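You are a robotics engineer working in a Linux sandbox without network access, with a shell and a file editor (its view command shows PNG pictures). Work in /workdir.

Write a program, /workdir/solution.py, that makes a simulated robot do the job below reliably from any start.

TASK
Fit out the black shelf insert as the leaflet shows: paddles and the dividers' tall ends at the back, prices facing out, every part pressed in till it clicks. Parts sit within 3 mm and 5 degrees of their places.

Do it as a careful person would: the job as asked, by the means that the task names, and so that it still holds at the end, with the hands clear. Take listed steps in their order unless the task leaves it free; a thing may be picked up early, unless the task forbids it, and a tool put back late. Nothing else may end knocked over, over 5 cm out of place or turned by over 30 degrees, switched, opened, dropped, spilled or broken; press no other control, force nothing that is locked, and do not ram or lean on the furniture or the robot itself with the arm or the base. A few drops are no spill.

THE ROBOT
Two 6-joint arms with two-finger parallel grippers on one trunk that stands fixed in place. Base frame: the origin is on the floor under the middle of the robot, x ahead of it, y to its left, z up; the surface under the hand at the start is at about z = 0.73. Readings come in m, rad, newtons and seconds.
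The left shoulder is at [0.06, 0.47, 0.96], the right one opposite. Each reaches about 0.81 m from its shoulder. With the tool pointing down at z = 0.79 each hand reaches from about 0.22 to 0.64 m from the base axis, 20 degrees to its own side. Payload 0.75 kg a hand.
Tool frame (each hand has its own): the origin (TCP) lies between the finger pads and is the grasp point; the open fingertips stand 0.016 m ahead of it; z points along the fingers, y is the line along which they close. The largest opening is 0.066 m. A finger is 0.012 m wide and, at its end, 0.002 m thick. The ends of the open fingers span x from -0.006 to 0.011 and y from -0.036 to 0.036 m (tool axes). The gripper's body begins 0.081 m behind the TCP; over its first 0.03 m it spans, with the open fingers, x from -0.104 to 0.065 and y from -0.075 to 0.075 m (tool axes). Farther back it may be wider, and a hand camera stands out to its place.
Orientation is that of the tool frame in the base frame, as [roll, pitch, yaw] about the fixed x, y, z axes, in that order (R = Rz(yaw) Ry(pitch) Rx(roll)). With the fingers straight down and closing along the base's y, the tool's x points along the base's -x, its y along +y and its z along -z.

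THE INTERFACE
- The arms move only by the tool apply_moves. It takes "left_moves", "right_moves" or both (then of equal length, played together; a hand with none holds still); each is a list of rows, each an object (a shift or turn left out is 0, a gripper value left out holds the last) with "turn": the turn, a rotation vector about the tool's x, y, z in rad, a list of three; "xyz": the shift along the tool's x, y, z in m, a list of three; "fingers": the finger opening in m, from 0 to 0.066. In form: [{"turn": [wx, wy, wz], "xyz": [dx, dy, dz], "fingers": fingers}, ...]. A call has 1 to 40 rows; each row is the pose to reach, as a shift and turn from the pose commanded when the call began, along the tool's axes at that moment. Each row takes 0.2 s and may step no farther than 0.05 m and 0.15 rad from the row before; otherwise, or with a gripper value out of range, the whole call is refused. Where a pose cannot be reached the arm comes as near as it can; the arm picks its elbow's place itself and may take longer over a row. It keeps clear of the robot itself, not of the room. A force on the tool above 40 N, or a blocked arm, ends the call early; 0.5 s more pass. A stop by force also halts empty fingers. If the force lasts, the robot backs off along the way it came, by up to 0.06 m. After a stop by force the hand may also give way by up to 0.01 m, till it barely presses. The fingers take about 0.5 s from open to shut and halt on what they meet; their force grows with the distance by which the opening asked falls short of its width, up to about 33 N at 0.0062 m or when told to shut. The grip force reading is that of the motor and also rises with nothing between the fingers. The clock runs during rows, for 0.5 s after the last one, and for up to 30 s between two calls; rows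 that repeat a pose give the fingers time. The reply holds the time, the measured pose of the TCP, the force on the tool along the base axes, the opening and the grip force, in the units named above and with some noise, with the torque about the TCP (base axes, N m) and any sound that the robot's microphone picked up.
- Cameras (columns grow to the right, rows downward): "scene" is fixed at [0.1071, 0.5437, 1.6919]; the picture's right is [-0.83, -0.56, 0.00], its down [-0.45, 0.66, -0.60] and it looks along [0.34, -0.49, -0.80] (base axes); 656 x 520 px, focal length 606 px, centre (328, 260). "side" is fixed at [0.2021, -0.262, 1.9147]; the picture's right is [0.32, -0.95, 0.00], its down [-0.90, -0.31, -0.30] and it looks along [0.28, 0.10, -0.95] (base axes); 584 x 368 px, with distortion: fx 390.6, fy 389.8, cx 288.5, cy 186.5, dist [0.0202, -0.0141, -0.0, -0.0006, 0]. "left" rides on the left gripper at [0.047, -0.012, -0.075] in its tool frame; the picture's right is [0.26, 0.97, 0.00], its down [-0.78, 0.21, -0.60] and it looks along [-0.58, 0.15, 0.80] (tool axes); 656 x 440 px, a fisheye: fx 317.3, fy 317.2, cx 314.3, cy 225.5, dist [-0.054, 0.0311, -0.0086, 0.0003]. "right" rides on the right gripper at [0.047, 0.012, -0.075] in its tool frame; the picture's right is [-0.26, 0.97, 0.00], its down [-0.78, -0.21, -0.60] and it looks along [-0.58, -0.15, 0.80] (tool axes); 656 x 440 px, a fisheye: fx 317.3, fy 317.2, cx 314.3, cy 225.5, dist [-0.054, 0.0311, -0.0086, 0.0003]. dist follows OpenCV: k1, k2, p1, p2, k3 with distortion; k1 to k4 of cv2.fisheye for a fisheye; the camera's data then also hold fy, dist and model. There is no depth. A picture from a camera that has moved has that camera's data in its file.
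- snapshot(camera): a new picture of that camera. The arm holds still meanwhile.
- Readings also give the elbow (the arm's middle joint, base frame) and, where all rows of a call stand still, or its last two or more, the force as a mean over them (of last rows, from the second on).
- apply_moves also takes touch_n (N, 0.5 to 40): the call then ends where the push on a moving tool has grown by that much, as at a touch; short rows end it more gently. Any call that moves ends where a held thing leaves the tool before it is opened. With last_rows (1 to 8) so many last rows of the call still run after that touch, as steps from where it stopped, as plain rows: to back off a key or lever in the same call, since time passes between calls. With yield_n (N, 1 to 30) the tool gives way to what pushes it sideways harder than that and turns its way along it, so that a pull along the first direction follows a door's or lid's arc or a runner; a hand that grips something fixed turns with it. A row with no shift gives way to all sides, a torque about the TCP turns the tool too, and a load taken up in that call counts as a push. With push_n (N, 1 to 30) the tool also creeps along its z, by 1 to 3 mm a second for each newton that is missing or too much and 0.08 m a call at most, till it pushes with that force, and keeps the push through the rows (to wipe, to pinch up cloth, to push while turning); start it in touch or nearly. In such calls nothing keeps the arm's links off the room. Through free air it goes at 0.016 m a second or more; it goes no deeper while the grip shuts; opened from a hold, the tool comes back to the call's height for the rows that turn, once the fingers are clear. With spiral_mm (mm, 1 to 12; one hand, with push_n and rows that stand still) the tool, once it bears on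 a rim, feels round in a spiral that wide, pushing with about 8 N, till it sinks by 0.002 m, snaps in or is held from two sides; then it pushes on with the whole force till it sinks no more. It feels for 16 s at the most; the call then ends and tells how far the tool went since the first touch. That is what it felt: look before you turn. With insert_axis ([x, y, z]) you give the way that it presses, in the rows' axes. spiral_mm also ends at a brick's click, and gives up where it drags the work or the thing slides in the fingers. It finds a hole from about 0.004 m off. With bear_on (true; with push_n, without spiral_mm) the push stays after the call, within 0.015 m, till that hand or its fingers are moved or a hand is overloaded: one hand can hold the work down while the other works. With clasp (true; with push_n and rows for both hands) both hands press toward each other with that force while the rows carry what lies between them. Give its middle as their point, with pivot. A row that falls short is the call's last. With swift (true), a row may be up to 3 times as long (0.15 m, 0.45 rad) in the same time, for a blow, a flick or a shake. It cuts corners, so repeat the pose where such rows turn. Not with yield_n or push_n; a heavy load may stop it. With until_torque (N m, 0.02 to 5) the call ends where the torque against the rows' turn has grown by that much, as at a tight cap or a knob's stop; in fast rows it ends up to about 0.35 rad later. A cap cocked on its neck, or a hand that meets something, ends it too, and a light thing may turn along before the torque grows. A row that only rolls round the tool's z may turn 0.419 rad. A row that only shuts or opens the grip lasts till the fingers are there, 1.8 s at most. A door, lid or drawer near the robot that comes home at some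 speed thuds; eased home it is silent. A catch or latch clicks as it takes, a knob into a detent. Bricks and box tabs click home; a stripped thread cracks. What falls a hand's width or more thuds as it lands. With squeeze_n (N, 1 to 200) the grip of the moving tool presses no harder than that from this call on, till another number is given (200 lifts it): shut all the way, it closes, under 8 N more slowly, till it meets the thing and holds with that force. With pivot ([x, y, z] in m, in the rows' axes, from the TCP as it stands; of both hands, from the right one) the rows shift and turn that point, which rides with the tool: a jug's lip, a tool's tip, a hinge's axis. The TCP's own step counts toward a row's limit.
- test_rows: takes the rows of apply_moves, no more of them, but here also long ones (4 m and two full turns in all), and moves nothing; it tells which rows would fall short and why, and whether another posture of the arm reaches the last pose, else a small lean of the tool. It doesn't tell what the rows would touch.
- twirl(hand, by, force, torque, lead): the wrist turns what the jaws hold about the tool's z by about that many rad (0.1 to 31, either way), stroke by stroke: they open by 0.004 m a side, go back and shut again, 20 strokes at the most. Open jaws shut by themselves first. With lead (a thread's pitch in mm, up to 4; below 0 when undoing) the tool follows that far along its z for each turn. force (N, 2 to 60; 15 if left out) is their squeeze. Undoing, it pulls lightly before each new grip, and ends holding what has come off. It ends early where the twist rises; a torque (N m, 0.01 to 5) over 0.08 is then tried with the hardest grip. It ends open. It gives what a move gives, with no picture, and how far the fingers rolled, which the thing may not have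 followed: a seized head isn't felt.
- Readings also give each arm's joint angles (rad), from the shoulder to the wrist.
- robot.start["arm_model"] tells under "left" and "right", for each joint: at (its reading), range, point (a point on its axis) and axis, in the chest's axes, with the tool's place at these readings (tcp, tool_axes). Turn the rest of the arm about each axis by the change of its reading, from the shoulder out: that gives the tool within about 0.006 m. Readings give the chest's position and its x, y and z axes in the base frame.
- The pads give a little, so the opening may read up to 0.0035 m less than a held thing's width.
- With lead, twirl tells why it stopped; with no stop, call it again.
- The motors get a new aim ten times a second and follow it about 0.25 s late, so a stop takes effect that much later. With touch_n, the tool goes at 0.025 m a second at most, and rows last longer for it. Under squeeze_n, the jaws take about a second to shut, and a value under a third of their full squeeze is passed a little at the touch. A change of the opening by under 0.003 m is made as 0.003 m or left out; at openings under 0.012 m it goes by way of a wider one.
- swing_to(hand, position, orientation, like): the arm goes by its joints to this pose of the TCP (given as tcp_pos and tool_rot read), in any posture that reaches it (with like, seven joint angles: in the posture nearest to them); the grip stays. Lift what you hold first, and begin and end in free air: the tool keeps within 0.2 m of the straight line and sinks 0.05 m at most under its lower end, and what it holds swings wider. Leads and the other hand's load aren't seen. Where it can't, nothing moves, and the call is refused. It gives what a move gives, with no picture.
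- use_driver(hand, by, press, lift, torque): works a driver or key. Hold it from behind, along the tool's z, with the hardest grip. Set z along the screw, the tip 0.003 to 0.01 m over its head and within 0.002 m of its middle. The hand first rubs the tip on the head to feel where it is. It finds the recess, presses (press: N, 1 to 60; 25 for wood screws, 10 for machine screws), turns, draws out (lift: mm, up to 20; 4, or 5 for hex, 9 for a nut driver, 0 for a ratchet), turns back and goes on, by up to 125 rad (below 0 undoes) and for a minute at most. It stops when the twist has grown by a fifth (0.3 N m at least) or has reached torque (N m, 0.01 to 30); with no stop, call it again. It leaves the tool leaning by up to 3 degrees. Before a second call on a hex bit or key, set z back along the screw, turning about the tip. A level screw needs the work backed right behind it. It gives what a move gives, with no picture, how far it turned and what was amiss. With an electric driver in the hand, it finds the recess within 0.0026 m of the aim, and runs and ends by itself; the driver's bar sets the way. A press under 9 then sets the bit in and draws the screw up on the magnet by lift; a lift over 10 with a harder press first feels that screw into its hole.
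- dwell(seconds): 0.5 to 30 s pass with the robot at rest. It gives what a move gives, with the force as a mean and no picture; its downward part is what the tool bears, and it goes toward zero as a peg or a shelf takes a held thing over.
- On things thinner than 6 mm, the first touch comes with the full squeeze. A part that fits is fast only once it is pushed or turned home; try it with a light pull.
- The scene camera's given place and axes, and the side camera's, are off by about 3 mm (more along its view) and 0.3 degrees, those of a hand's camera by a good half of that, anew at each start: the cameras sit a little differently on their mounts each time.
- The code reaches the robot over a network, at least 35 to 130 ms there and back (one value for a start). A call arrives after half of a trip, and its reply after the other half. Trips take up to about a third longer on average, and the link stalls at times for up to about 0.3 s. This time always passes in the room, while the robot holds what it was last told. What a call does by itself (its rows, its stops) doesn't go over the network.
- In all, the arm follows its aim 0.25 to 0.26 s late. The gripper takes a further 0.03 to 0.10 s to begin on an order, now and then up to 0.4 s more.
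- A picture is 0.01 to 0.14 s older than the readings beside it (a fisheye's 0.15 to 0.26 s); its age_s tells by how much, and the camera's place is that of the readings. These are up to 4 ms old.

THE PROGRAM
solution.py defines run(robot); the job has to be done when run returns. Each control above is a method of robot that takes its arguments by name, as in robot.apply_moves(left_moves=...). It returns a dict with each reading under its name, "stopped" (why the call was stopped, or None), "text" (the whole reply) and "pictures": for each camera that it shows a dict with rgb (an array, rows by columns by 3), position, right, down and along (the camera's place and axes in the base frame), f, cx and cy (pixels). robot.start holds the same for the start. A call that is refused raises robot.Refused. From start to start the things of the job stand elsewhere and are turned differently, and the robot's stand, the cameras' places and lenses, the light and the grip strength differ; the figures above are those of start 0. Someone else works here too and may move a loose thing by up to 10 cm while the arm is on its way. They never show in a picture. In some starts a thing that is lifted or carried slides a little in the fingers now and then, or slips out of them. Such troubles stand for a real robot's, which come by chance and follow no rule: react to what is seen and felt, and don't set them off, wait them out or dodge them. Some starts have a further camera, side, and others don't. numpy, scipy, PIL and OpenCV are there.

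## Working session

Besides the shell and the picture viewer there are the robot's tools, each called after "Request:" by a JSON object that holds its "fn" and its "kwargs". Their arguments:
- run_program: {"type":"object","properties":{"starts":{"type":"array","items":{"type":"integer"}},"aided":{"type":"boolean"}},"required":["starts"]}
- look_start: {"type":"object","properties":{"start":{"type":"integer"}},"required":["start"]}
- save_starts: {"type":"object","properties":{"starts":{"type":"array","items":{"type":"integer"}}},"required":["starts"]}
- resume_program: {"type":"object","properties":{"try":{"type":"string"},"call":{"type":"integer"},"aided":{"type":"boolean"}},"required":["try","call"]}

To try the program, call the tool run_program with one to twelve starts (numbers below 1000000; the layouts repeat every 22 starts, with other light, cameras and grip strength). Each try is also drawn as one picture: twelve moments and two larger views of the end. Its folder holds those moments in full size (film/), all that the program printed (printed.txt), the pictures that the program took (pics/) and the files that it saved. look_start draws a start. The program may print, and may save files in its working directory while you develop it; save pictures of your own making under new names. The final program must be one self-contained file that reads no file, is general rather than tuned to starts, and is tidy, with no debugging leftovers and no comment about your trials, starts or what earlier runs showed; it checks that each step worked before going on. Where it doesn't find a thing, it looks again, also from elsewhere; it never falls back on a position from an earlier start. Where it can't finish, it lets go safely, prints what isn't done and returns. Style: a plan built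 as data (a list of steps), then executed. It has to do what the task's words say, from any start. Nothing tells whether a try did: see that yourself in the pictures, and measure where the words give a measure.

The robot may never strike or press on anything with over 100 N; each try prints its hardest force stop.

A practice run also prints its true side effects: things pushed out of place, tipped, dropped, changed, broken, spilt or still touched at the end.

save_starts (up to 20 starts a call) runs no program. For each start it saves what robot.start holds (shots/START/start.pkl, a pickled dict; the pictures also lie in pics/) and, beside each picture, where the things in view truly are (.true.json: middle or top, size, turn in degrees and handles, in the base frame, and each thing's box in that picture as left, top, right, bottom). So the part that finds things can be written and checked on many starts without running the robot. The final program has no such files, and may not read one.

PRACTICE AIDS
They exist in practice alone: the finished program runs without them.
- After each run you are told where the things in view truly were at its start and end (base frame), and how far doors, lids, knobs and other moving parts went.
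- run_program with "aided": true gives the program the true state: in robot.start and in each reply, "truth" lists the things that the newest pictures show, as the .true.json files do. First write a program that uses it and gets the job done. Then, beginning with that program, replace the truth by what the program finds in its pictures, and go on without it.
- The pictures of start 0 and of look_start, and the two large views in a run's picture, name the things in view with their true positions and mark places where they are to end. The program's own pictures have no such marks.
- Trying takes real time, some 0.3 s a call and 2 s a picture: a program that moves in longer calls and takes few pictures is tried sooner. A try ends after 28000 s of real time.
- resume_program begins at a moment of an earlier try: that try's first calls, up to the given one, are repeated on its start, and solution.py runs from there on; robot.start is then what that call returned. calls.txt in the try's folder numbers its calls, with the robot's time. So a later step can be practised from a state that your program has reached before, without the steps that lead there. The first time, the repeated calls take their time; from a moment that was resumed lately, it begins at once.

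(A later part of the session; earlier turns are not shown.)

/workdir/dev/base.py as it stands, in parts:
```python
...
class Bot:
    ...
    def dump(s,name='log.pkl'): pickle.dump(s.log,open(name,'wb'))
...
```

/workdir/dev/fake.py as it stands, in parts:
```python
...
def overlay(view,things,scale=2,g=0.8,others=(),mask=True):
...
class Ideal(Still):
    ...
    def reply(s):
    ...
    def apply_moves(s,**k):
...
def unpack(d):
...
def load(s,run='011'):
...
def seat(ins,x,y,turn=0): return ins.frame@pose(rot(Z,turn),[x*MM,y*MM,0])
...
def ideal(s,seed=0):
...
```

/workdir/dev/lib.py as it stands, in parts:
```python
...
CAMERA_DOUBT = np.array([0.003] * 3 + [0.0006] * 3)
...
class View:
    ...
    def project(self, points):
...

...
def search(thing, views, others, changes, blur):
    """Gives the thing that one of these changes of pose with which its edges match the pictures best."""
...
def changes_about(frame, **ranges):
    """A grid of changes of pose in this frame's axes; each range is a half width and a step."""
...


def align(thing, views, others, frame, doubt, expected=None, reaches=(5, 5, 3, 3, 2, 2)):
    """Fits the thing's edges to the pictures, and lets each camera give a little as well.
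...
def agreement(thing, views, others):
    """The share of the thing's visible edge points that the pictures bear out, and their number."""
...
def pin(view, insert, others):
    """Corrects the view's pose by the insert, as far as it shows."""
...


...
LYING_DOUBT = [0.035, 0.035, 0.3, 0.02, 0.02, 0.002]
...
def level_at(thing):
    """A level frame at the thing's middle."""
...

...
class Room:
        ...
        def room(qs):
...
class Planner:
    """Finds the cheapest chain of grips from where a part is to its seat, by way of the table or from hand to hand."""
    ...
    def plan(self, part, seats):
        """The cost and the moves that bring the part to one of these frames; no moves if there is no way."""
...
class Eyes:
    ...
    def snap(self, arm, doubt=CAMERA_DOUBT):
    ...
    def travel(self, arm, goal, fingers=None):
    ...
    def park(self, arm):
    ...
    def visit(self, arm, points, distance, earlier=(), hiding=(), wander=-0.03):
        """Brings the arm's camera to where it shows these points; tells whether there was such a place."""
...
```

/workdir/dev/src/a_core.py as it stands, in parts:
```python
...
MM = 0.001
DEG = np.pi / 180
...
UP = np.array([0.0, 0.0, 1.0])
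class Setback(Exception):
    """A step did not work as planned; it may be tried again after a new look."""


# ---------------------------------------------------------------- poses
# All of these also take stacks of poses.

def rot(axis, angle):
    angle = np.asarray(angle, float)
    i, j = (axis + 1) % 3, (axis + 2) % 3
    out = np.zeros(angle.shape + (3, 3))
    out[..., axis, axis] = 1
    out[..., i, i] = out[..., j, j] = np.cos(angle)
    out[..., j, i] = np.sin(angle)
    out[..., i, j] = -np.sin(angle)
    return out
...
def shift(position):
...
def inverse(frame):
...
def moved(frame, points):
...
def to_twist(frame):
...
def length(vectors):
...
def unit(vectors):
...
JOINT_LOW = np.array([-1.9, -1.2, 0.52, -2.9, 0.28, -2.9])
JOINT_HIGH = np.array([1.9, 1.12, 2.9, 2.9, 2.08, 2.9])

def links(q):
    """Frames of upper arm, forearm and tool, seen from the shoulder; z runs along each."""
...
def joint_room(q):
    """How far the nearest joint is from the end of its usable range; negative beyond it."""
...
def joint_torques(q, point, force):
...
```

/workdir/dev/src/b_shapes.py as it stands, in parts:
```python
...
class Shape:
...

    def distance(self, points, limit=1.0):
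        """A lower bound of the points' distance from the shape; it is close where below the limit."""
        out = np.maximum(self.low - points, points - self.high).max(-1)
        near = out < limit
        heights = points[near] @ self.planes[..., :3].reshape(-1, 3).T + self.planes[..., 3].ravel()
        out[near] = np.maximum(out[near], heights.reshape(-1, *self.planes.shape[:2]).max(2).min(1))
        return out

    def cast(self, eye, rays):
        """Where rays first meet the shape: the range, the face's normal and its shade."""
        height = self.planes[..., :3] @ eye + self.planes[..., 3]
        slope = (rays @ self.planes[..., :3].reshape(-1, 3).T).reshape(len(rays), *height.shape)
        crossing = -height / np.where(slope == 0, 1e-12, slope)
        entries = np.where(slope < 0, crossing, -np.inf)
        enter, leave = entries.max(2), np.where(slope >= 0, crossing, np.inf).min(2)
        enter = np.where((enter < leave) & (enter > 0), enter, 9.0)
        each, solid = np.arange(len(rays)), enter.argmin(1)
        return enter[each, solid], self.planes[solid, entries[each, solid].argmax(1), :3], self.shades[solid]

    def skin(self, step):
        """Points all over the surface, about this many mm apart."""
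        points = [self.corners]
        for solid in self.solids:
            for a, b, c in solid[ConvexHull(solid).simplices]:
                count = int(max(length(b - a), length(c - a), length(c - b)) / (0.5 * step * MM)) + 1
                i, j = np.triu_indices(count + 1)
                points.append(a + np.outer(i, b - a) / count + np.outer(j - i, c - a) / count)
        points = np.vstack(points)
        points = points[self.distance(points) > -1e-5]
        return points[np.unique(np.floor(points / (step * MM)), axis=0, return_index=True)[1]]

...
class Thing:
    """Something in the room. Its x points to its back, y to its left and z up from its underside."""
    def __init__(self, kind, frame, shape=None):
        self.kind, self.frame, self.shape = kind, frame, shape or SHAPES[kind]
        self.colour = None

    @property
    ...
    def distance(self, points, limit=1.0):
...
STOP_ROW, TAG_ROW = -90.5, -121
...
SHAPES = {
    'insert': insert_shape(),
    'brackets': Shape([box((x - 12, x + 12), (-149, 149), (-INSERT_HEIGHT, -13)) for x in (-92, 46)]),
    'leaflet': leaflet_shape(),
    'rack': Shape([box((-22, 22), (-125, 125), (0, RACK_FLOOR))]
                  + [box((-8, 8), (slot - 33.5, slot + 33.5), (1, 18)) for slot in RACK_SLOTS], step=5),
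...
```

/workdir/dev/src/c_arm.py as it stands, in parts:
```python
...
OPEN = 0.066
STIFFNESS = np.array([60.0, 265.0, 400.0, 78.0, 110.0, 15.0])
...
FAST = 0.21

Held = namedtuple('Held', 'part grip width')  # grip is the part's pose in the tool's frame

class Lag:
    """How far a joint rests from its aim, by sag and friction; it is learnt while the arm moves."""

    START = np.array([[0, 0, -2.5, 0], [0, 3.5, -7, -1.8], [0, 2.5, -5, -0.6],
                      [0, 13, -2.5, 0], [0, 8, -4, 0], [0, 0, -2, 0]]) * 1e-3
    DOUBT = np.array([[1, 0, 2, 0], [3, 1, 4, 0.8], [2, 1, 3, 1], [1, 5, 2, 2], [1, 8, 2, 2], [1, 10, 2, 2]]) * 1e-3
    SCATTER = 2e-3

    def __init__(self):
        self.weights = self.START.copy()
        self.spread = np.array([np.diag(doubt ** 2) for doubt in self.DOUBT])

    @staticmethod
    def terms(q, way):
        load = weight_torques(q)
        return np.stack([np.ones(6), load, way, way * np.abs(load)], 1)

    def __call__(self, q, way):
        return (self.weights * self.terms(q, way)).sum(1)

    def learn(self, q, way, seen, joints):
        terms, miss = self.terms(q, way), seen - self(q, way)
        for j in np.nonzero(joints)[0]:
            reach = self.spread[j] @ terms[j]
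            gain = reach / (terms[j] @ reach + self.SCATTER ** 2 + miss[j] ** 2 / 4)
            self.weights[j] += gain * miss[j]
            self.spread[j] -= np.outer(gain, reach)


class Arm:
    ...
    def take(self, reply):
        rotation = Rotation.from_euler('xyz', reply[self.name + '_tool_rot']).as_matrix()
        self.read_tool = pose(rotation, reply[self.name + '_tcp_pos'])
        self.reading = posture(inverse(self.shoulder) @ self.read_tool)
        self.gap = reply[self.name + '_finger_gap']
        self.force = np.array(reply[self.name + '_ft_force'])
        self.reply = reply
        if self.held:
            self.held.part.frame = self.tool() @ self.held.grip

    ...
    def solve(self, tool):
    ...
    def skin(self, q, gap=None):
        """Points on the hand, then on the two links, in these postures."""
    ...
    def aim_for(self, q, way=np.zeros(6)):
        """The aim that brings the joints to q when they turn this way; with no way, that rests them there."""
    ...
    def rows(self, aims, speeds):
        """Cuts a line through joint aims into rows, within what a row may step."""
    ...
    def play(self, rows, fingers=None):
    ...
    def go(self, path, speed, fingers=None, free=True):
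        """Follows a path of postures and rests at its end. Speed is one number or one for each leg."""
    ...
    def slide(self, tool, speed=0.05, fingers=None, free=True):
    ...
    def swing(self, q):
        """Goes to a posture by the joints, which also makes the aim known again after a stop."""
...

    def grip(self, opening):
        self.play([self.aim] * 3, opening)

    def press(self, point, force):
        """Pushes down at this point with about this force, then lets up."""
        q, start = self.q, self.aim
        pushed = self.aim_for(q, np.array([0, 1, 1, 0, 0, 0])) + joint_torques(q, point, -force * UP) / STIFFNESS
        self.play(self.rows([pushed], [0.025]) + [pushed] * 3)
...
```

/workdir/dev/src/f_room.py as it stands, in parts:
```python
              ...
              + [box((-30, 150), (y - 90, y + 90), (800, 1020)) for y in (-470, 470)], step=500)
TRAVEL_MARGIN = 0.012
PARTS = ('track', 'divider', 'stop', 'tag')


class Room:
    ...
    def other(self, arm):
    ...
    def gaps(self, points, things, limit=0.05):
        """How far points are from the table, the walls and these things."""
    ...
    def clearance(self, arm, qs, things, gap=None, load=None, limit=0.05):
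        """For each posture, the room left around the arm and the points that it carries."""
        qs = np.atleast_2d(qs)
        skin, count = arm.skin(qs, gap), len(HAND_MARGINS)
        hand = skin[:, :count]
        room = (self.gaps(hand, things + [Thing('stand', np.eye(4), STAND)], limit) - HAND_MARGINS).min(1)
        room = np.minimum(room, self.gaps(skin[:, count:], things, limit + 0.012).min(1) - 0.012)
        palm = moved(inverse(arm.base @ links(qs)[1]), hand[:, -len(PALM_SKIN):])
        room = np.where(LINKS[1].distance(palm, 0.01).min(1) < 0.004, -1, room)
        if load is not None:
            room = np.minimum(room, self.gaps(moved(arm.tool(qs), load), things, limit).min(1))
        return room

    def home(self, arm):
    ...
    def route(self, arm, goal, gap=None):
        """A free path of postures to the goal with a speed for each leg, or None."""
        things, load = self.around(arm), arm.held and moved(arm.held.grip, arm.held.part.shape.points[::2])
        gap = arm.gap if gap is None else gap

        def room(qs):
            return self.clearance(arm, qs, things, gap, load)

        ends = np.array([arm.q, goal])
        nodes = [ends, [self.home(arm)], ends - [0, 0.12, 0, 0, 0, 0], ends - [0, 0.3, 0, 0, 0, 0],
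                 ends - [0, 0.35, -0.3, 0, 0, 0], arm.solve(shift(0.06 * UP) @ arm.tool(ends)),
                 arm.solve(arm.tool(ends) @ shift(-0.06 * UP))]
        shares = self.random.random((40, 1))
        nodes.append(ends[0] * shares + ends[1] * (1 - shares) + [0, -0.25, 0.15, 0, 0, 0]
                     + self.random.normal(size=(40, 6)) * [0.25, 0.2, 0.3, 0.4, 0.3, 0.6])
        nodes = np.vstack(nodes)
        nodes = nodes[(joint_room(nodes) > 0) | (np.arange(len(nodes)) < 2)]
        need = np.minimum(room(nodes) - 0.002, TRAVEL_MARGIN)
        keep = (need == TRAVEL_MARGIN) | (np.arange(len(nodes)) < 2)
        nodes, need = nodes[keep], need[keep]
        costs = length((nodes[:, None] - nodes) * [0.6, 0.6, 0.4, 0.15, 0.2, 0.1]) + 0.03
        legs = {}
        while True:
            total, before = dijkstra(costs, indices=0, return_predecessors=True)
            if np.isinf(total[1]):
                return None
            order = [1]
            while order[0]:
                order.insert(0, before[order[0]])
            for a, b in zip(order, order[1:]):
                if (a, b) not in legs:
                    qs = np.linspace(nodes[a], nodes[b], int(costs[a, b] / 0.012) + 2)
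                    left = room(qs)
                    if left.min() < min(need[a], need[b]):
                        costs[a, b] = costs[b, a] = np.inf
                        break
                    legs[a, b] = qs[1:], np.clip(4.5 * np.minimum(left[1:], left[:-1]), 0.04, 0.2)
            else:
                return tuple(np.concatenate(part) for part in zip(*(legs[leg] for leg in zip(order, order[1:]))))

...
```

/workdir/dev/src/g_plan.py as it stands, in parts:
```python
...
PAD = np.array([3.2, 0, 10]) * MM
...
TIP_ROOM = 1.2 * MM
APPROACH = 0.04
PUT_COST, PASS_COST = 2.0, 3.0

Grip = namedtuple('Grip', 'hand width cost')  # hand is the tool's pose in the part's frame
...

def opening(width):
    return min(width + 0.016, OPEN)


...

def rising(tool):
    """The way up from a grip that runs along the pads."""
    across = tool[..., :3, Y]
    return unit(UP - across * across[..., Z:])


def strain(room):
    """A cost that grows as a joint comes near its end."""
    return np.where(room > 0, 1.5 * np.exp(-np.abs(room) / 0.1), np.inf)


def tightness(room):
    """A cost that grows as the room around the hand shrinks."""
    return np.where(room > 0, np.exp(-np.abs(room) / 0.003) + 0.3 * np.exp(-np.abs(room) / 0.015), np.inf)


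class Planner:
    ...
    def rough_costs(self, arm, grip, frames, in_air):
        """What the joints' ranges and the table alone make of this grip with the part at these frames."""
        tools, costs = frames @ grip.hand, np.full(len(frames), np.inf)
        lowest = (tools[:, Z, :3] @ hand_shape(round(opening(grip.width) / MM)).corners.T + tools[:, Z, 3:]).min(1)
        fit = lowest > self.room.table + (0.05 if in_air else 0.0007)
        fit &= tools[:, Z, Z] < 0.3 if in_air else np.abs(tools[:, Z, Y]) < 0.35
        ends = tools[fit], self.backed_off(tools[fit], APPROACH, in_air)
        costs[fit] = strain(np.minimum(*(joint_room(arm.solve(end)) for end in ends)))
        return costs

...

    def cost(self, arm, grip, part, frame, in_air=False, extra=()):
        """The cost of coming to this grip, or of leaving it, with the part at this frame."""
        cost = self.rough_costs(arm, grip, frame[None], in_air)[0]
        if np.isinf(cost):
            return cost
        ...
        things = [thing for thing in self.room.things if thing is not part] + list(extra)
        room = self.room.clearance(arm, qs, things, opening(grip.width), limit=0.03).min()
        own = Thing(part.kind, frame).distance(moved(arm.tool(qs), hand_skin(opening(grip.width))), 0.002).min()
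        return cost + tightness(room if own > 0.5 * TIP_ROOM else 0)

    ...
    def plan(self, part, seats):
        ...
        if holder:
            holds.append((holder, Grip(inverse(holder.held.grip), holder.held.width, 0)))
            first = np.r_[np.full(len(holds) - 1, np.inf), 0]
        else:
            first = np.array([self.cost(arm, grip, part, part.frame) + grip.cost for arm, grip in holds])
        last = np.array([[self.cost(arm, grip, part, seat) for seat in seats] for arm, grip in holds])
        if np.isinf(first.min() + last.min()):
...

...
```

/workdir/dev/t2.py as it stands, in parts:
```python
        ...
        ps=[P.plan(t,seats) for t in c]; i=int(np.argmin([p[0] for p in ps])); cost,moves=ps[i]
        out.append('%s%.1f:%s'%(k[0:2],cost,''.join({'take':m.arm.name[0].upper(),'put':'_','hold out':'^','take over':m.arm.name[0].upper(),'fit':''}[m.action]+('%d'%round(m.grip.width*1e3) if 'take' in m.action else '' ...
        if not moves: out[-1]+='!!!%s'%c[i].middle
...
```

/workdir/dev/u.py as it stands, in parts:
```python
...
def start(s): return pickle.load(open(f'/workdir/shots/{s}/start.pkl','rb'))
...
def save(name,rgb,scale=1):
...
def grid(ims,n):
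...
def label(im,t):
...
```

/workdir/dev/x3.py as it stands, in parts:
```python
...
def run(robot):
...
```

```bash
cd /workdir/dev; python3 -c "
import u
m=u.start(1)['arm_model']['right']
for j in m['joints'] if 'joints' in m else m: print(j if not isinstance(j,str) else (j,m[j]))
"; cat > t4.py <<'EOF'
from fake import *
import cProfile,pstats
e=ideal(1); room=e.room; ins=room.insert; P=Planner(room)
part=[t for t in room.things if t.kind=='track'][0]
cProfile.run('P.plan(part,[seat(ins,0,0)])','p.out'); pstats.Stats('p.out').sort_stats('cumtime').print_stats(16)
EOF
OMP_NUM_THREADS=1 python3 t4.py | cut -c1-150 | tail -22
```

```text
('at', [1.07268, 0.43092, 0.0, 0.92799, 0.0014, 1.79559, 1.06919])
('range', [[-3.05433, 3.05433], [-1.81514, 1.22173], [0.0, 0.0], [0.03491, 3.10669], [-3.05433, 3.05433], [-1.8326, 2.19911], [-3.05433, 3.05433]])
('point', [[0.06, -0.47, -0.0481], [0.06, -0.47, 0.0], [0.06, -0.47, 0.0], [0.1457, -0.3124, 0.2477], [0.2391, -0.1406, 0.2898], [0.2858, -0.0547, 0.3108], [0.2851, -0.0559, 0.2061]])
('axis', [[0.0, 0.0, 1.0], [-0.8785, 0.4778, 0.0], [0.0, 0.0, 0.0], [-0.8785, 0.4778, 0.0], [0.4671, 0.8588, 0.2103], [-0.8786, 0.4775, 0.0014], [-0.0075, -0.0107, -0.9999]])
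('slides', [False, False, False, False, False, False, False])
('tcp', [0.2844, -0.0569, 0.1111])
('tool_axes', [[-1.0, -0.003, 0.0067], [-0.0031, 0.9999, -0.0107], [-0.0067, -0.0107, -0.9999]])
   Ordered by: cumulative time
   List reduced from 198 to 16 due to restriction <16>

   ncalls  tottime  percall  cumtime  percall filename:lineno(function)
        1    0.000    0.000   36.809   36.809 {built-in method builtins.exec}
        1    0.000    0.000   36.809   36.809 <string>:1(<module>)
        1    0.002    0.002   36.809   36.809 /workdir/dev/lib.py:1154(plan)
        1    0.010    0.010   35.778   35.778 /workdir/dev/lib.py:1176(regrips)
        1    0.003    0.003   35.069   35.069 /workdir/dev/lib.py:1129(tables)
      810    0.108    0.000   32.109    0.040 /workdir/dev/lib.py:231(distance)
     3231    7.688    0.002   31.922    0.010 /workdir/dev/lib.py:181(distance)
      455    0.016    0.000   31.720    0.070 /workdir/dev/lib.py:1143(meeting_costs)
    56739   25.375    0.000   25.375    0.000 {method 'reduce' of 'numpy.ufunc' objects}
     7192    0.008    0.000   23.327    0.003 {method 'max' of 'numpy.ndarray' objects}
     3672    0.778    0.000    3.736    0.001 /workdir/dev/lib.py:1104(rough_costs)
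        3    0.004    0.001    3.345    1.115 /workdir/dev/lib.py:1135(<genexpr>)
    11016    0.006    0.000    2.158    0.000 /workdir/dev/lib.py:1111(<genexpr>)
    21591    0.013    0.000    1.914    0.000 {method 'min' of 'numpy.ndarray' objects}
```

```bash
cd /workdir/dev; python3 - <<'EOF'
p='src/b_shapes.py'; s=open(p).read()
a=s.index("    def distance(self, points, limit=1.0):\n        \"\"\"A lower"); b=s.index("    def skin(self, step):")
s=s[:a]+'''    def distance(self, points, limit=1.0):
        """A lower bound of the points' distance from the shape; it is close where below the limit."""
        flat = np.ascontiguousarray(points.reshape(-1, 3).T)
        out = np.maximum(self.low[:, None] - flat, flat - self.high[:, None]).max(0)
        near = np.nonzero(out < limit)[0]
        for some in np.array_split(near, len(near) // 2000 + 1):
            out[some] = np.maximum(out[some], (self.planes[..., :3] @ flat[:, some] + self.planes[..., 3:]).max(1).min(0))
        return out.reshape(points.shape[:-1])

    def cast(self, eye, rays):
        """Where rays first meet the shape: the range, the face's normal and its shade."""
        height = self.planes[..., :3] @ eye + self.planes[..., 3]
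        slope = self.planes[..., :3] @ rays.T
        crossing = -height[..., None] / np.where(slope == 0, 1e-12, slope)
        entries = np.where(slope < 0, crossing, -np.inf)
        enter, leave = entries.max(1), np.where(slope >= 0, crossing, np.inf).min(1)
        enter = np.where((enter < leave) & (enter > 0), enter, 9.0)
        each, solid = np.arange(len(rays)), enter.argmin(0)
        return enter[solid, each], self.planes[solid, entries[solid, :, each].argmax(1), :3], self.shades[solid]

'''+s[b:]
s=s.replace("""        self.colour = None
""","""        self.colour, self.seated = None, False
""")
open(p,'w').write(s)

p='src/a_core.py'; s=open(p).read()
s=s.replace("JOINT_HIGH = np.array([1.9, 1.12,","JOINT_HIGH = np.array([1.9, 1.14,")
open(p,'w').write(s)

p='src/c_arm.py'; s=open(p).read()
s=s.replace("Held = namedtuple('Held', 'part grip width')  # grip is the part's pose in the tool's frame","Held = namedtuple('Held', 'part grip place')  # the grip as planned, and the part's true place in the tool's frame")
s=s.replace("self.tool() @ self.held.grip","self.tool() @ self.held.place")
s=s.replace("""    def grip(self, opening):
        self.play([self.aim] * 3, opening)
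""","""    def grip(self, opening):
        self.play([self.aim] * 2, opening)

    def relax(self):
        \"\"\"Stops pressing on whatever it touches.\"\"\"
        self.play(self.rows([self.aim_for(self.q)], [0.1]))
""")
open(p,'w').write(s)

p='src/f_room.py'; s=open(p).read()
s=s.replace("moved(arm.held.grip, arm.held.part.shape.points[::2])","moved(arm.held.place, arm.held.part.shape.points[::2])")
s=s.replace("""            room = np.minimum(room, self.gaps(moved(arm.tool(qs), load), things, limit).min(1))
""","""            load = moved(arm.tool(qs), load)
            over_table = load[..., X].mean(1) - self.insert.frame[X, 3] + TABLE_FRONT - 0.04
            room = np.minimum(room, np.minimum(self.gaps(load, things, limit).min(1), over_table))
""")
s=s.replace("TRAVEL_MARGIN = 0.012\n","TRAVEL_MARGIN = 0.012\nTABLE_FRONT = 0.35  # how far the table reaches in front of the insert's middle\n")
s=s.replace("""        costs = length((nodes[:, None] - nodes) * [0.6, 0.6, 0.4, 0.15, 0.2, 0.1]) + 0.03
""","""        steps = length((nodes[:, None] - nodes) * [0.6, 0.6, 0.4, 0.15, 0.2, 0.1]) + 0.03
        costs = steps + 3 * bool(arm.held) * np.maximum(arm.tool(nodes)[:, Z, 3] - self.table - 0.12, 0)
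""")
s=s.replace("int(costs[a, b] / 0.012) + 2","int(steps[a, b] / 0.012) + 2")
s=s.replace("""arm.solve(shift(0.06 * UP) @ arm.tool(ends)),
                 arm.solve(arm.tool(ends) @ shift(-0.06 * UP))]""","""arm.solve(arm.tool(ends) @ shift(-0.06 * UP))]
        nodes += [arm.solve(shift(height * UP) @ arm.tool(ends)) for height in (0.03, 0.06, 0.1)]""")
open(p,'w').write(s)

p='src/g_plan.py'; s=open(p).read()
s=s.replace("""def opening(width):
    return min(width + 0.016, OPEN)
""","""def opening(width, spread=0.016):
    return min(width + spread, OPEN)
""")
s=s.replace("APPROACH = 0.04\n","APPROACH = 0.04\nNARROW_SPREAD = 0.006\n")
s=s.replace("np.exp(-np.abs(room) / 0.1)","np.exp(-np.abs(room) / 0.07)")
s=s.replace("def cost(self, arm, grip, part, frame, in_air=False, extra=()):","def cost(self, arm, grip, part, frame, in_air=False, extra=(), spread=0.016):")
s=s.replace("things, opening(grip.width), limit=0.03)","things, opening(grip.width, spread), limit=0.03)")
s=s.replace("self.cost(arm, grip, part, seat) for seat","self.cost(arm, grip, part, seat, spread=NARROW_SPREAD) for seat")
s=s.replace("holds.append((holder, Grip(inverse(holder.held.grip), holder.held.width, 0)))","holds.append((holder, holder.held.grip))")
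s=s.replace("return np.where(room > 0, np.exp(-np.abs(room) / 0.003) + 0.3 * np.exp(-np.abs(room) / 0.015), np.inf)","return np.where(room > 0, 0.7 * np.exp(-np.abs(room) / 0.003) + 0.3 * np.exp(-np.abs(room) / 0.015), np.inf)")
open(p,'w').write(s)
EOF
cat > src/i_hands.py <<'EOF'
# ---------------------------------------------------------------- taking, setting down and handing over

HELD_DOUBT = [0.02, 0.06, 0.02, 0.003, 0.0012, 0.003]


def outline(thing):
    return moved(thing.frame, thing.shape.points[::len(thing.shape.points) // 50])


class Hands(Eyes):
    """The moves that a planner's chain is made of. Each checks its outcome and raises a Setback if it failed."""

    def __init__(self, robot):
        super().__init__(robot)
        self.planner = Planner(self.room)

    def reach(self, arm, tool, fingers=None):
        goal = arm.solve(tool)
        if joint_room(goal) < -0.04 or not self.travel(arm, goal, fingers):
            raise Setback(f'the {arm.name} arm finds no way there')

    def refit(self, part, views):
        """Corrects a lying part's pose by these views, the last of which counts most."""
        others, before = self.room.things, part.frame
        search(part, views, others, changes_about(level_at(part), yaw=(4 * DEG, DEG), x=(0.005, 0.001), y=(0.005, 0.001)), 1.2)
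        align(part, views, others, level_at(part), LYING_DOUBT)
        trace('refit', part, views, before, others)
        if min(agreement(part, [view], others)[0] for view in views) < 0.4:
            raise Lost(part)

    def take(self, part, move):
        arm, grip, room = move.arm, move.grip, self.room
        self.park(room.other(arm))
        views = []
        if self.visit(arm, outline(part), 0.16):
            views.append(self.snap(arm))
            self.refit(part, views)
        self.reach(arm, backed_off(part.frame @ grip.hand, APPROACH), opening(grip.width))
        self.refit(part, views + [self.snap(arm, 0.3 * CAMERA_DOUBT)])
        tool = part.frame @ grip.hand
        arm.slide(backed_off(tool, 0.015))
        arm.slide(tool, 0.03, free=False)
        self.close_on(arm, part, grip, tool)
        arm.slide(backed_off(arm.tool(), APPROACH), 0.04)
        self.measure_held(arm, [self.snap(arm)])

    def close_on(self, arm, part, grip, tool):
        miss = to_twist(inverse(tool) @ arm.tool())
        trace('close', arm, tool)
        if length(miss[3:]) > 0.005:
            raise Setback(f'the {arm.name} hand did not get down to the {part.kind}')
        arm.grip(0)
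        trace('shut', arm, tool)
        if not max(grip.width - 0.004, 0.0008) < arm.gap < grip.width + 0.003:
            raise Setback(f'the {arm.name} hand closed to {arm.gap / MM:.0f} mm on the {part.kind}')
        arm.held = Held(part, grip, shift(miss[3:] * [-1, 0, -1]) @ inverse(grip.hand))

    def measure_held(self, arm, views):
        """Finds where the held part sits in the fingers."""
        part, tool, others = arm.held.part, arm.tool(), self.room.things
        before = part.frame = tool @ arm.held.place
        align(part, views, others, tool @ shift(PAD), HELD_DOUBT)
        trace('held', part, views, before, others)
        arm.held = arm.held._replace(place=inverse(tool) @ part.frame)

    def let_go(self, arm, spread, in_air=False):
        held, arm.held = arm.held, None
        arm.grip(opening(held.grip.width, spread))
        arm.slide(backed_off(arm.tool(), APPROACH, in_air), 0.04)

    def put(self, part, move):
        arm = move.arm
        self.park(self.room.other(arm))
        self.reach(arm, shift(0.03 * UP) @ move.frame @ inverse(arm.held.place))
        self.measure_held(arm, [self.snap(arm)])
        tool = move.frame @ inverse(arm.held.place)
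        arm.slide(shift(0.008 * UP) @ tool)
        arm.slide(shift(-0.004 * UP) @ tool, 0.02, free=False)
        arm.relax()
        trace('put', arm, tool)
        part.frame = shift((part.frame - move.frame)[:3, 3]) @ move.frame
        self.let_go(arm, 0.016)
        self.refit(part, [self.snap(arm)])

    def hold_out(self, part, move):
        self.park(self.room.other(move.arm))
        self.reach(move.arm, move.frame @ inverse(move.arm.held.place))

    def take_over(self, part, move):
        arm, grip, giver = move.arm, move.grip, self.room.other(move.arm)
        views = [self.snap(giver)]
        if self.visit(arm, outline(part), 0.16):
            views.append(self.snap(arm))
            self.measure_held(giver, views)
        self.reach(arm, backed_off(part.frame @ grip.hand, APPROACH, True), opening(grip.width))
        self.measure_held(giver, views + [self.snap(arm, 0.3 * CAMERA_DOUBT)])
        tool = part.frame @ grip.hand
        arm.slide(backed_off(tool, 0.015, True))
        arm.slide(tool, 0.03, free=False)
        self.close_on(arm, part, grip, tool)
        self.let_go(giver, 0.016, in_air=True)
        self.measure_held(arm, [self.snap(giver), self.snap(arm)])
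        self.park(giver)
EOF
python3 - <<'EOF'
p='/workdir/dev/src/g_plan.py'; s=open(p).read()
s=s.replace('''def rising(tool):
    """The way up from a grip that runs along the pads."""
    across = tool[..., :3, Y]
    return unit(UP - across * across[..., Z:])
''','''def backed_off(tool, distance, in_air=False):
    """The tool drawn away from a grip along its pads: backward in the air, else upward."""
    across = tool[..., :3, Y]
    return shift(distance * (-tool[..., :3, Z] if in_air else unit(UP - across * across[..., Z:]))) @ tool
''')
s=s.replace('''    @staticmethod
    def backed_off(tool, distance, in_air):
        return shift(distance * (-tool[..., :3, Z] if in_air else rising(tool))) @ tool

''','').replace('self.backed_off','backed_off').replace("'hold out'","'hold_out'").replace("'take over'","'take_over'")
open(p,'w').write(s)
p='/workdir/dev/src/a_core.py'; s=open(p).read()
s=s.replace('''it may be tried again after a new look."""
''','''it may be tried again after a new look."""


class Lost(Setback):
    """A part is not where it was thought to be."""

    def __init__(self, part):
        super().__init__(f'the {part.kind} is not where it was')
        self.part = part


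def trace(*what):
    pass
''')
open(p,'w').write(s)
EOF
sed -i "s/'hold out'/'hold_out'/;s/'take over'/'take_over'/" t2.py
cat > dbg.py <<'EOF'
import pickle,time,base64,re
np.set_printoptions(precision=3,suppress=True,linewidth=200)
def pack(v): return dict({k:x for k,x in v.__dict__.items() if k not in('image','fields','rgb','sight')},jpg=cv2.imencode('.png',v.rgb)[1],sight16=cv2.imencode('.png',(v.sight*1e4).astype(np.uint16))[1])
def mm(x): return (np.asarray(x)*1e3).round(1)
LOG=[]; SPY=[]
class Spy:
    def __init__(s,r): s.r=r; s.start=r.start; s.Refused=r.Refused; s.n=0; s.loud=False; s.clock=0; SPY.append(s)
    def __getattr__(s,k):
        def f(**a):
            rep=getattr(s.r,k)(**a); s.n+=1; s.clock=rep.get('clock',s.clock)
            extra=[l for l in rep['text'].splitlines() if not re.match(r'(left_|right_|clock|chest)',l)]
            if k!='snapshot' and (s.loud or rep.get('stopped') or 'sound' in rep['text']): print('   >',s.n,k,extra,[x for x in rep if not re.match('left_|right_|chest|clock|text|pictures|stopped|truth',x)])
            return rep
        return f
def show(arm,tag,want=None):
    print(tag,arm.name[0],'gap',mm(arm.gap),'F',arm.force,('pos',mm(arm.tool()[:3,3])) if want is None else 'err %s %s'%(mm(arm.tool()[:3,3]-want[:3,3]),mm(to_twist(inverse(want)@arm.tool())[:3])))
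def trace(tag,*a):
    if isinstance(a[0],Arm): show(a[0],' '+tag,*a[1:])
    elif isinstance(a[0],Thing):
        part,views,before,others=a
        print(' ',len(LOG),tag,part.kind,mm(to_twist(inverse(before)@part.frame)),' '.join('%.2f/%d'%agreement(part,[v],others) for v in views))
        LOG.append(dict(tag=tag,kind=part.kind,frame=part.frame,before=before,views=[pack(v) for v in views],others=[(t.kind,t.frame) for t in others if t is not part and t.kind in SHAPES],call=SPY[0].n))
    else: print(' ',tag,*a)
def restore(robot,cls):
    p=np.array(robot.start['left_tcp_pos'])
    s=min((1,5,11,16),key=lambda s:length(np.array(pickle.load(open(f'/workdir/shots/{s}/start.pkl','rb'))['left_tcp_pos'])-p))
    d=pickle.load(open(f'/workdir/runs/011_start{s}/log.pkl','rb')); e=cls(robot)
    for arm in e.arms: arm.swing(e.room.home(arm))
    for a,k in zip(e.arms,d['arms']): a.__dict__.update({n:k[n] for n in('base','offset','camera','given_camera')})
    for arm in e.arms: arm.go([arm.q],FAST,OPEN); e.lenses[arm]=e.snap(arm)
    e.room.things=[Thing(k,f) for k,f in pickle.load(open(f'/workdir/dev/things{s}.pkl','rb'))]; e.room.insert=e.room.things[0]
    return e
EOF
cat > x3.py <<'EOF'
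def measure(e,arm):
    room=e.room; views=[e.snap(arm),e.snap(room.other(arm))]
    for v in views:
        f=v.frame; pin(v,room.insert,room.things); print('  pin',mm(to_twist(inverse(f)@v.frame)),'%.2f/%d'%agreement(room.insert,[v],room.things))
    e.measure_held(arm,views)
def fit(e,part,mv,how):
    arm=mv.arm; room=e.room; o=room.other(arm); seat=mv.frame
    hov=lambda h:shift(h*UP)@seat@inverse(arm.held.place)
    off=lambda:print('   off',mm(to_twist(inverse(seat)@part.frame)))
    e.reach(arm,hov(0.03))
    arm.slide(hov(0.016),0.04)
    print('visit',e.visit(o,outline(part),0.2))
    measure(e,arm); off()
    arm.slide(hov(0.024),0.05); arm.slide(hov(0.012),0.03)
    measure(e,arm); off()
    for h in (0.005,0.0,-0.004):
        arm.slide(hov(h),0.02,free=False); show(arm,'down %g'%h); off()
    measure(e,arm); off()
    e.robot.loud=True
    if how=='own':
        for F in (6,12,18,25,31):
            q=arm.q; pushed=arm.aim_for(q,np.array([0,1,1,0,0,0]))+joint_torques(q,moved(links(q)[2],PAD),-F*UP)/STIFFNESS
            arm.play(arm.rows([pushed],[0.025])+[pushed]*3); show(arm,'press %d'%F); off()
            if 'click' in arm.reply['text']: print(arm.reply['text']); break
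        arm.relax()
    else:
        rep=e.robot.apply_moves(**{arm.name+'_moves':[{}]*3},push_n=25,spiral_mm=3,insert_axis=(-UP@arm.tool()[:3,:3]).tolist())
        arm.take(rep); show(arm,'spiral'); off(); arm.aim=arm.aim_for(arm.q)
    e.robot.loud=False
    show(arm,'relaxed'); e.let_go(arm,NARROW_SPREAD); arm.swing(arm.q)
    views=[e.snap(arm),e.snap(o)]
    for v in views: pin(v,room.insert,room.things)
    align(part,views,room.things,part.frame,[.05,.05,.05,.003,.003,.003]); trace('end',part,views,seat,room.things)
    e.park(o)
def run(robot):
    robot=Spy(robot); e=restore(robot,Hands); room=e.room
    try:
        for kind,x,y,how in (('track',0,0,'own'),('divider',0,105,'spiral'),('divider',0,-35,'own'),('stop',STOP_ROW,0,'own')):
            seats=[room.insert.frame@shift([x*MM,y*MM,0])]
            parts=[t for t in room.things if t.kind==kind and not t.seated]; plans=[e.planner.plan(t,seats) for t in parts]
            i=np.argmin([p[0] for p in plans]); part=parts[i]; cost,moves=plans[i]
            print('==',kind,cost,[(m.action,m.arm.name,round(m.grip.width*1e3)) for m in moves],robot.clock)
            for m in moves[:-1]: print(m.action,robot.n); getattr(e,m.action)(part,m)
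            fit(e,part,moves[-1],how); e.park(moves[-1].arm); part.seated=True
    finally: pickle.dump(LOG,open('log.pkl','wb'))
EOF
python3 mk.py dbg.py x3.py; OMP_NUM_THREADS=1 timeout 560 python3 t2.py 0 1 2
```

```text
1611 lines
0 42 tr6.0:R5_R40 tr5.8:R6_R5_R38 trinf:!!![ 0.77  -0.495  0.75 ] di1.0:L4 di0.5:L4 di2.7:L4_R4 di3.7:L4^R4 st4.0:R8_L58 st4.2:R8_R58 st4.4:R8_R58 ta2.7:L7_R7 ta1.3:L7 ta0.6:L7
1 20 tr3.9:R40 tr5.4:R5_R38 tr5.4:R6^L40 di1.4:L4 di0.6:L4 di3.9:L4^R4 di3.9:L4^R4 st1.9:L58 st4.2:R8_R58 st4.0:R8_R58 ta2.8:L7_R7 ta1.3:L7 ta0.6:L7
2 18 tr3.8:R40 tr5.5:R6_R5_R38 tr5.8:R6^L40 di0.9:L4 di0.4:L4 di2.6:L4_R4 di3.9:L4^R4 st4.0:R8_L58 st2.5:R58 stinf:!!![ 0.668 -0.18   0.736] ta2.7:L7_R7 ta1.3:L7 ta0.6:L7
```

Request:
{"fn": "run_program", "kwargs": {"starts": [1]}}

```text
start 1: the program crashed; ended at 167 s after 66 calls; force stops 0; side effects: none; picture: runs/013_start1/film.png
truly, at the start (base frame, m): pusher track middle [0.539, -0.216, 0.759], turned -88.0 degrees; pusher track middle [0.562, -0.338, 0.75], turned -88.0 degrees; pusher track middle [0.377, -0.449, 0.75], turned 169.0 degrees; shelf divider middle [0.64, 0.167, 0.738], turned -119.0 degrees; shelf divider middle [0.59, 0.25, 0.76], turned -90.0 degrees; shelf divider middle [0.553, 0.307, 0.76], turned -99.0 degrees; shelf divider middle [0.612, 0.441, 0.736], turned -151.0 degrees; front stop middle [0.423, 0.039, 0.736], turned 90.0 degrees; front stop middle [0.637, -0.423, 0.736], turned 55.0 degrees; front stop middle [0.43, -0.291, 0.736], turned -66.0 degrees; red lane tag middle [0.432, 0.18, 0.757], turned -92.0 degrees; yellow lane tag middle [0.439, 0.356, 0.757], turned -92.0 degrees; green lane tag middle [0.435, 0.268, 0.757], turned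 -92.0 degrees; tag rack middle [0.435, 0.268, 0.739], turned -92.0 degrees
truly, at the end (base frame, m): pusher track middle [0.591, -0.02, 0.783], turned -90.0 degrees; pusher track middle [0.562, -0.338, 0.75], turned -88.0 degrees; pusher track middle [0.377, -0.449, 0.75], turned 169.0 degrees; shelf divider middle [0.64, 0.167, 0.738], turned -119.0 degrees; shelf divider middle [0.59, 0.25, 0.76], turned -90.0 degrees; shelf divider middle [0.553, 0.307, 0.76], turned -99.0 degrees; shelf divider middle [0.612, 0.441, 0.736], turned -151.0 degrees; front stop middle [0.423, 0.039, 0.736], turned 90.0 degrees; front stop middle [0.637, -0.423, 0.736], turned 55.0 degrees; front stop middle [0.43, -0.291, 0.736], turned -66.0 degrees; red lane tag middle [0.432, 0.18, 0.757], turned -92.0 degrees; yellow lane tag middle [0.439, 0.356, 0.757], turned -92.0 degrees; green lane tag middle [0.435, 0.268, 0.757], turned -92.0 degrees; tag rack middle [0.435, 0.268, 0.739], turned -92.0 degrees; pusher shelf leaflet middle [0.829, -0.001, 0.863], turned -91.0 degrees
 a turn about the tool's z of: [1.571, -4.363]"] ["right joints allow a turn about the tool's z of"]
press 6 r gap 38.9 F [4.4 8.7 9.4] ('pos', array([547.1, -23.1, 773. ]))
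   off [ 3.7 -6.3 -6.  -0.  -0.2  0.8]
   > 49 apply_moves ["right joints allow a turn about the tool's z of: [1.571, -4.363]"] ["right joints allow a turn about the tool's z of"]
press 12 r gap 38.9 F [ 5.1  7.  14.5] ('pos', array([547. , -23.3, 772.8]))
   off [-0.4 -9.5 -4.3 -0.  -0.4  0.8]
   > 50 apply_moves ["right joints allow a turn about the tool's z of: [1.571, -4.538]"] ["right joints allow a turn about the tool's z of"]
press 18 r gap 38.9 F [ 6.8  9.8 17.9] ('pos', array([547. , -23.3, 772.7]))
   off [ -1.  -11.5  -4.   -0.   -0.4   0.8]
   > 51 apply_moves ["right joints allow a turn about the tool's z of: [1.571, -4.538]"] ["right joints allow a turn about the tool's z of"]
press 25 r gap 38.9 F [-10.7 -14.6  26.9] ('pos', array([547. , -23.4, 772.5]))
   off [  1.9 -14.5  -2.1  -0.   -0.3   0.7]
   > 52 apply_moves ["right joints allow a turn about the tool's z of: [1.571, -4.538]"] ["right joints allow a turn about the tool's z of"]
press 31 r gap 38.9 F [-0.5 -4.1 28.5] ('pos', array([546.6, -23.5, 771.6]))
   off [  1.3 -18.5   0.1  -0.3  -0.3  -0. ]
   > 53 apply_moves ["right joints allow a turn about the tool's z of: [1.571, -4.538]"] ["right joints allow a turn about the tool's z of"]
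relaxed r gap 38.9 F [ 3.6  4.8 -3.6] ('pos', array([546.4, -23.7, 772. ]))
  11 end track [-10.9  26.2  -3.8  -0.7   0.1   2. ] 0.83/152 0.83/268
== divider 0.5653202642280484 [('take', 'left', 4), ('fit', 'left', 4)] 141.0
take 60
  12 refit divider [-4.2 -4.3 11.7 -0.1 -1.5 -0.5] 0.76/235
  13 refit divider [-3.1  9.9  0.9 -0.4  1.  -0.7] 0.27/237 0.68/203
Traceback (most recent call last):
  File "solution.py", line 1609, in run
    for m in moves[:-1]: print(m.action,robot.n); getattr(e,m.action)(part,m)
                                                  ~~~~~~~~~~~~~~~~~~~^^^^^^^^
  File "solution.py", line 1466, in take
    self.refit(part, views + [self.snap(arm, 0.3 * CAMERA_DOUBT)])
    ~~~~~~~~~~^^^^^^^^^^^^^^^^^^^^^^^^^^^^^^^^^^^^^^^^^^^^^^^^^^^^
  File "solution.py", line 1456, in refit
    raise Lost(part)
<run_path>.Lost: the divider is not where it was
```

```bash
cd /workdir; grep -v "joints allow" runs/013_start1/printed.txt | cut -c1-170 | head -48; grep -c click runs/013_start1/printed.txt;  sed -n 45,58p runs/013_start1/calls.txt | cut -c1-200
```

```text
== track 5.311101512501496 [('take', 'right', 5), ('put', 'right', 5), ('take', 'right', 40), ('fit', 'right', 40)] 7.5
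take 6
  0 refit track [-4.6 17.9 -3.7  1.3 -0.  -0.1] 0.92/237
  1 refit track [ 1.6 -9.3  2.1 -0.8 -0.2  0.4] 0.86/237 0.74/157
 close r gap 20.6 F [ 7.9  3.7 -1.1] err [ 0.9  0.8 -0.4] [-1.5 -0.8 -0.4]
 shut r gap 5.0 F [15.6  6.2  0. ] err [ 1.3  0.9 -0.6] [-5.5  1.3 -0.4]
  2 held track [14.1  4.9  6.2 -0.1 -0.1  0.7] 0.80/128
put 15
  3 held track [  2.4 -10.7  -1.6   0.2   0.    0.4] 0.82/128
 put r gap 5.0 F [-1.1 -0.9 -1.6] err [ 0.7  0.8 -1.1] [-2.  -2.1 -0.8]
  4 refit track [-0.5 -4.8  0.1  0.2  0.4 -0.7] 0.78/170
take 23
  5 refit track [13.3 10.1  2.2 -0.1  0.6 -0.6] 0.80/257
  6 refit track [-18.2   1.6  -3.2   0.3  -0.6   0.1] 0.77/263 0.92/159
 close r gap 56.0 F [-0.3 -0.5 -2.1] err [-0.8  0.1  0.3] [-1.1 -1.4  1.6]
 shut r gap 38.9 F [-0.1 -0.2  0.6] err [-0.6  0.3  0.4] [-0.1 -1.4  1.6]
  7 held track [-11.6  -0.3  -7.6   1.   -0.7  -0. ] 0.81/108
visit True
  pin [-1.1  1.4  0.1  0.  -0.2 -0.1] 0.77/381
  pin [-1.4 -0.2 -1.4 -0.1  0.3  0.1] 0.70/500
  8 held track [ 7.6  2.9 -0.7 -1.5  0.1  0.4] 0.71/107 0.76/245
   off [10.   2.   0.9 -1.5  0.5 16.3]
  pin [-1.5  1.1 -0.3 -0.2 -0.2 -0.3] 0.76/371
  pin [-1.3 -0.1 -1.3 -0.1  0.3  0. ] 0.72/500
  9 held track [-3.3  0.3  1.8 -0.2 -0.1  0. ] 0.75/107 0.77/244
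   off [ 0.9  2.2  6.  -0.1  0.9 13.4]
down 0.005 r gap 38.9 F [16.9 19.9 -6.6] ('pos', array([546.3, -24.1, 775.1]))
   off [-2.9 -2.9 -1.9 -0.8 -0.8  2.8]
down 0 r gap 38.9 F [ 0.3  0.2 -2.1] ('pos', array([547. , -24. , 773.7]))
   off [-2.3  2.2 -1.2 -0.2 -0.7  1.1]
down -0.004 r gap 38.9 F [ 0.6  1.9 -1. ] ('pos', array([547.3, -23.2, 773.3]))
   off [ 3.6 -6.8 -2.4  0.3  0.2  1.1]
  pin [-0.9  0.7 -0.2 -0.4 -0.1  0. ] 0.75/420
  pin [-1.4  0.  -1.  -0.1  0.3  0.1] 0.71/500
  10 held track [ 5.1  0.6 -3.5 -0.1 -0.4 -0. ] 0.81/87 0.77/237
   off [10.8 -4.4 -5.9  0.   0.1  1.1]
press 6 r gap 38.9 F [4.4 8.7 9.4] ('pos', array([547.1, -23.1, 773. ]))
   off [ 3.7 -6.3 -6.  -0.  -0.2  0.8]
press 12 r gap 38.9 F [ 5.1  7.  14.5] ('pos', array([547. , -23.3, 772.8]))
   off [-0.4 -9.5 -4.3 -0.  -0.4  0.8]
press 18 r gap 38.9 F [ 6.8  9.8 17.9] ('pos', array([547. , -23.3, 772.7]))
   off [ -1.  -11.5  -4.   -0.   -0.4   0.8]
press 25 r gap 38.9 F [-10.7 -14.6  26.9] ('pos', array([547. , -23.4, 772.5]))
   off [  1.9 -14.5  -2.1  -0.   -0.3   0.7]
press 31 r gap 38.9 F [-0.5 -4.1 28.5] ('pos', array([546.6, -23.5, 771.6]))
   off [  1.3 -18.5   0.1  -0.3  -0.3  -0. ]
relaxed r gap 38.9 F [ 3.6  4.8 -3.6] ('pos', array([546.4, -23.7, 772. ]))
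  11 end track [-10.9  26.2  -3.8  -0.7   0.1   2. ] 0.83/152 0.83/268
0
45 111.9 s apply_moves
46 112.0 s snapshot
47 112.1 s snapshot
48 114.8 s apply_moves
49 116.6 s apply_moves
50 118.4 s apply_moves
51 120.5 s apply_moves
52 122.3 s apply_moves
53 123.9 s apply_moves
54 125.3 s apply_moves
55 128.1 s apply_moves
56 129.0 s swing_to
57 129.1 s snapshot
58 129.2 s snapshot
```

View /workdir/runs/013_start1/film.png

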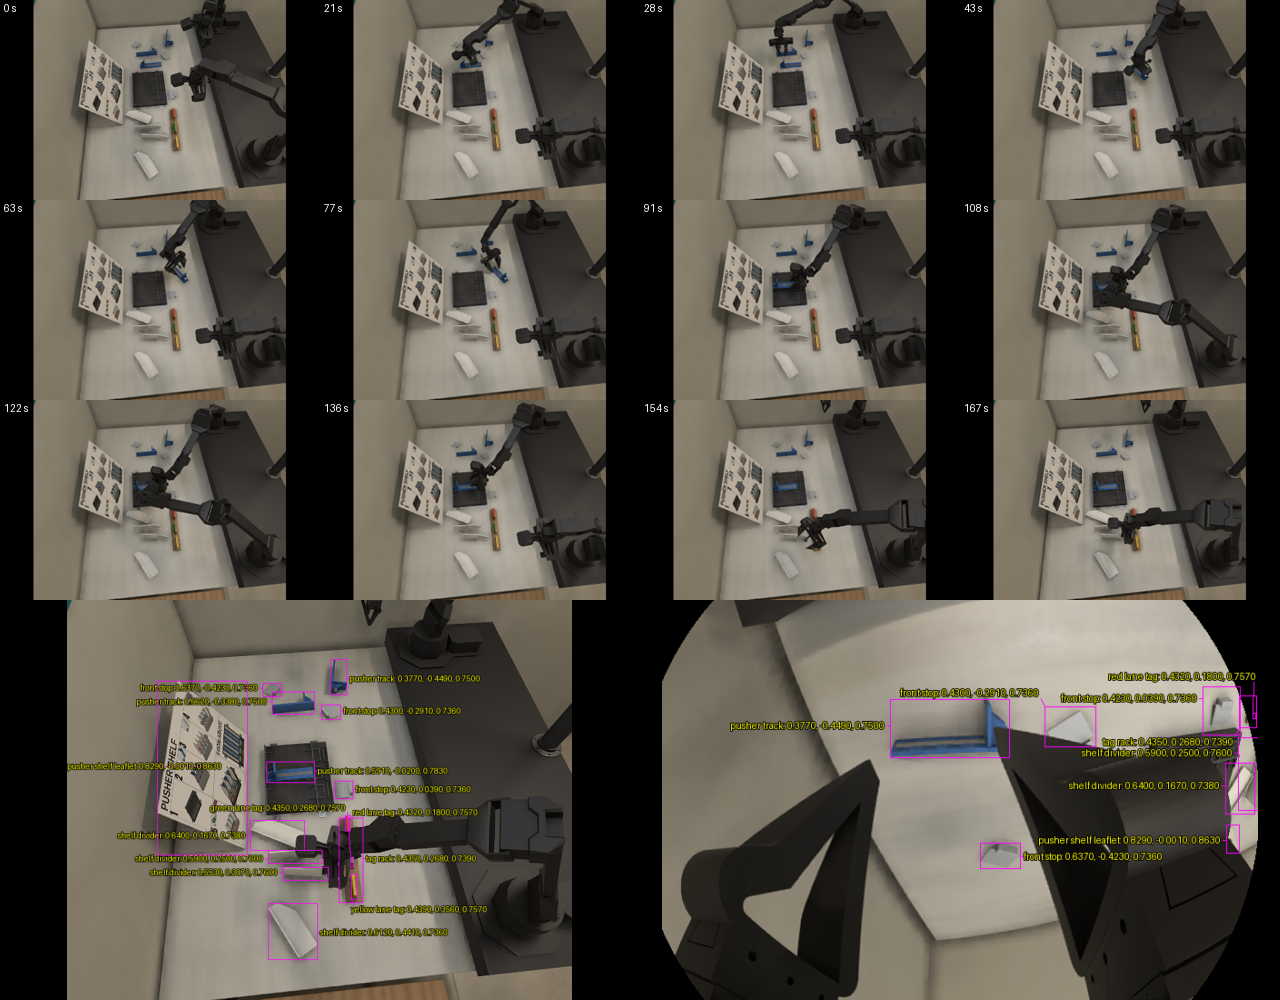

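```bash
cd /workdir/dev; cat >> fake.py <<'EOF'
def unpack2(d):
    d=dict(d); d['rgb']=cv2.imdecode(d.pop('jpg'),cv2.IMREAD_UNCHANGED); d['sight']=cv2.imdecode(d.pop('sight16'),cv2.IMREAD_UNCHANGED).astype(np.float32)/1e4
    return unpack(d)
def log(run):
    L=pickle.load(open(f'/workdir/runs/{run}/log.pkl','rb')); return L
def entry(x):
    return Thing(x['kind'],x['frame']),[unpack2(v) for v in x['views']],[Thing(k,f) for k,f in x['others']]
EOF
cat > v.py <<'EOF'
from fake import *
import sys
L=log(sys.argv[1]); ims=[]; size=int(sys.argv[2]); sc=float(sys.argv[3])
for a in sys.argv[4:]:
    raw=a.endswith('r'); i=int(a.rstrip('r')); t,vs,oth=entry(L[i])
    for v in vs[-3:]:
        im=overlay(v,[] if raw else [t],sc,g=.65,others=oth,mask=False); c=v.project(t.middle)*sc; h=min(size*3//4,im.shape[0])
        x=int(np.clip(c[0]-size/2,0,max(im.shape[1]-size,0))); y=int(np.clip(c[1]-h/2,0,im.shape[0]-h)); ims.append(u.label(im[y:y+h,x:x+size].copy(),f"{i} {L[i]['tag']}"))
u.save('a',u.grid(ims,max(1,1400//size)))
EOF
python3 v.py 013_start1 660 3 10r 11r
```

```text
(no output)
```

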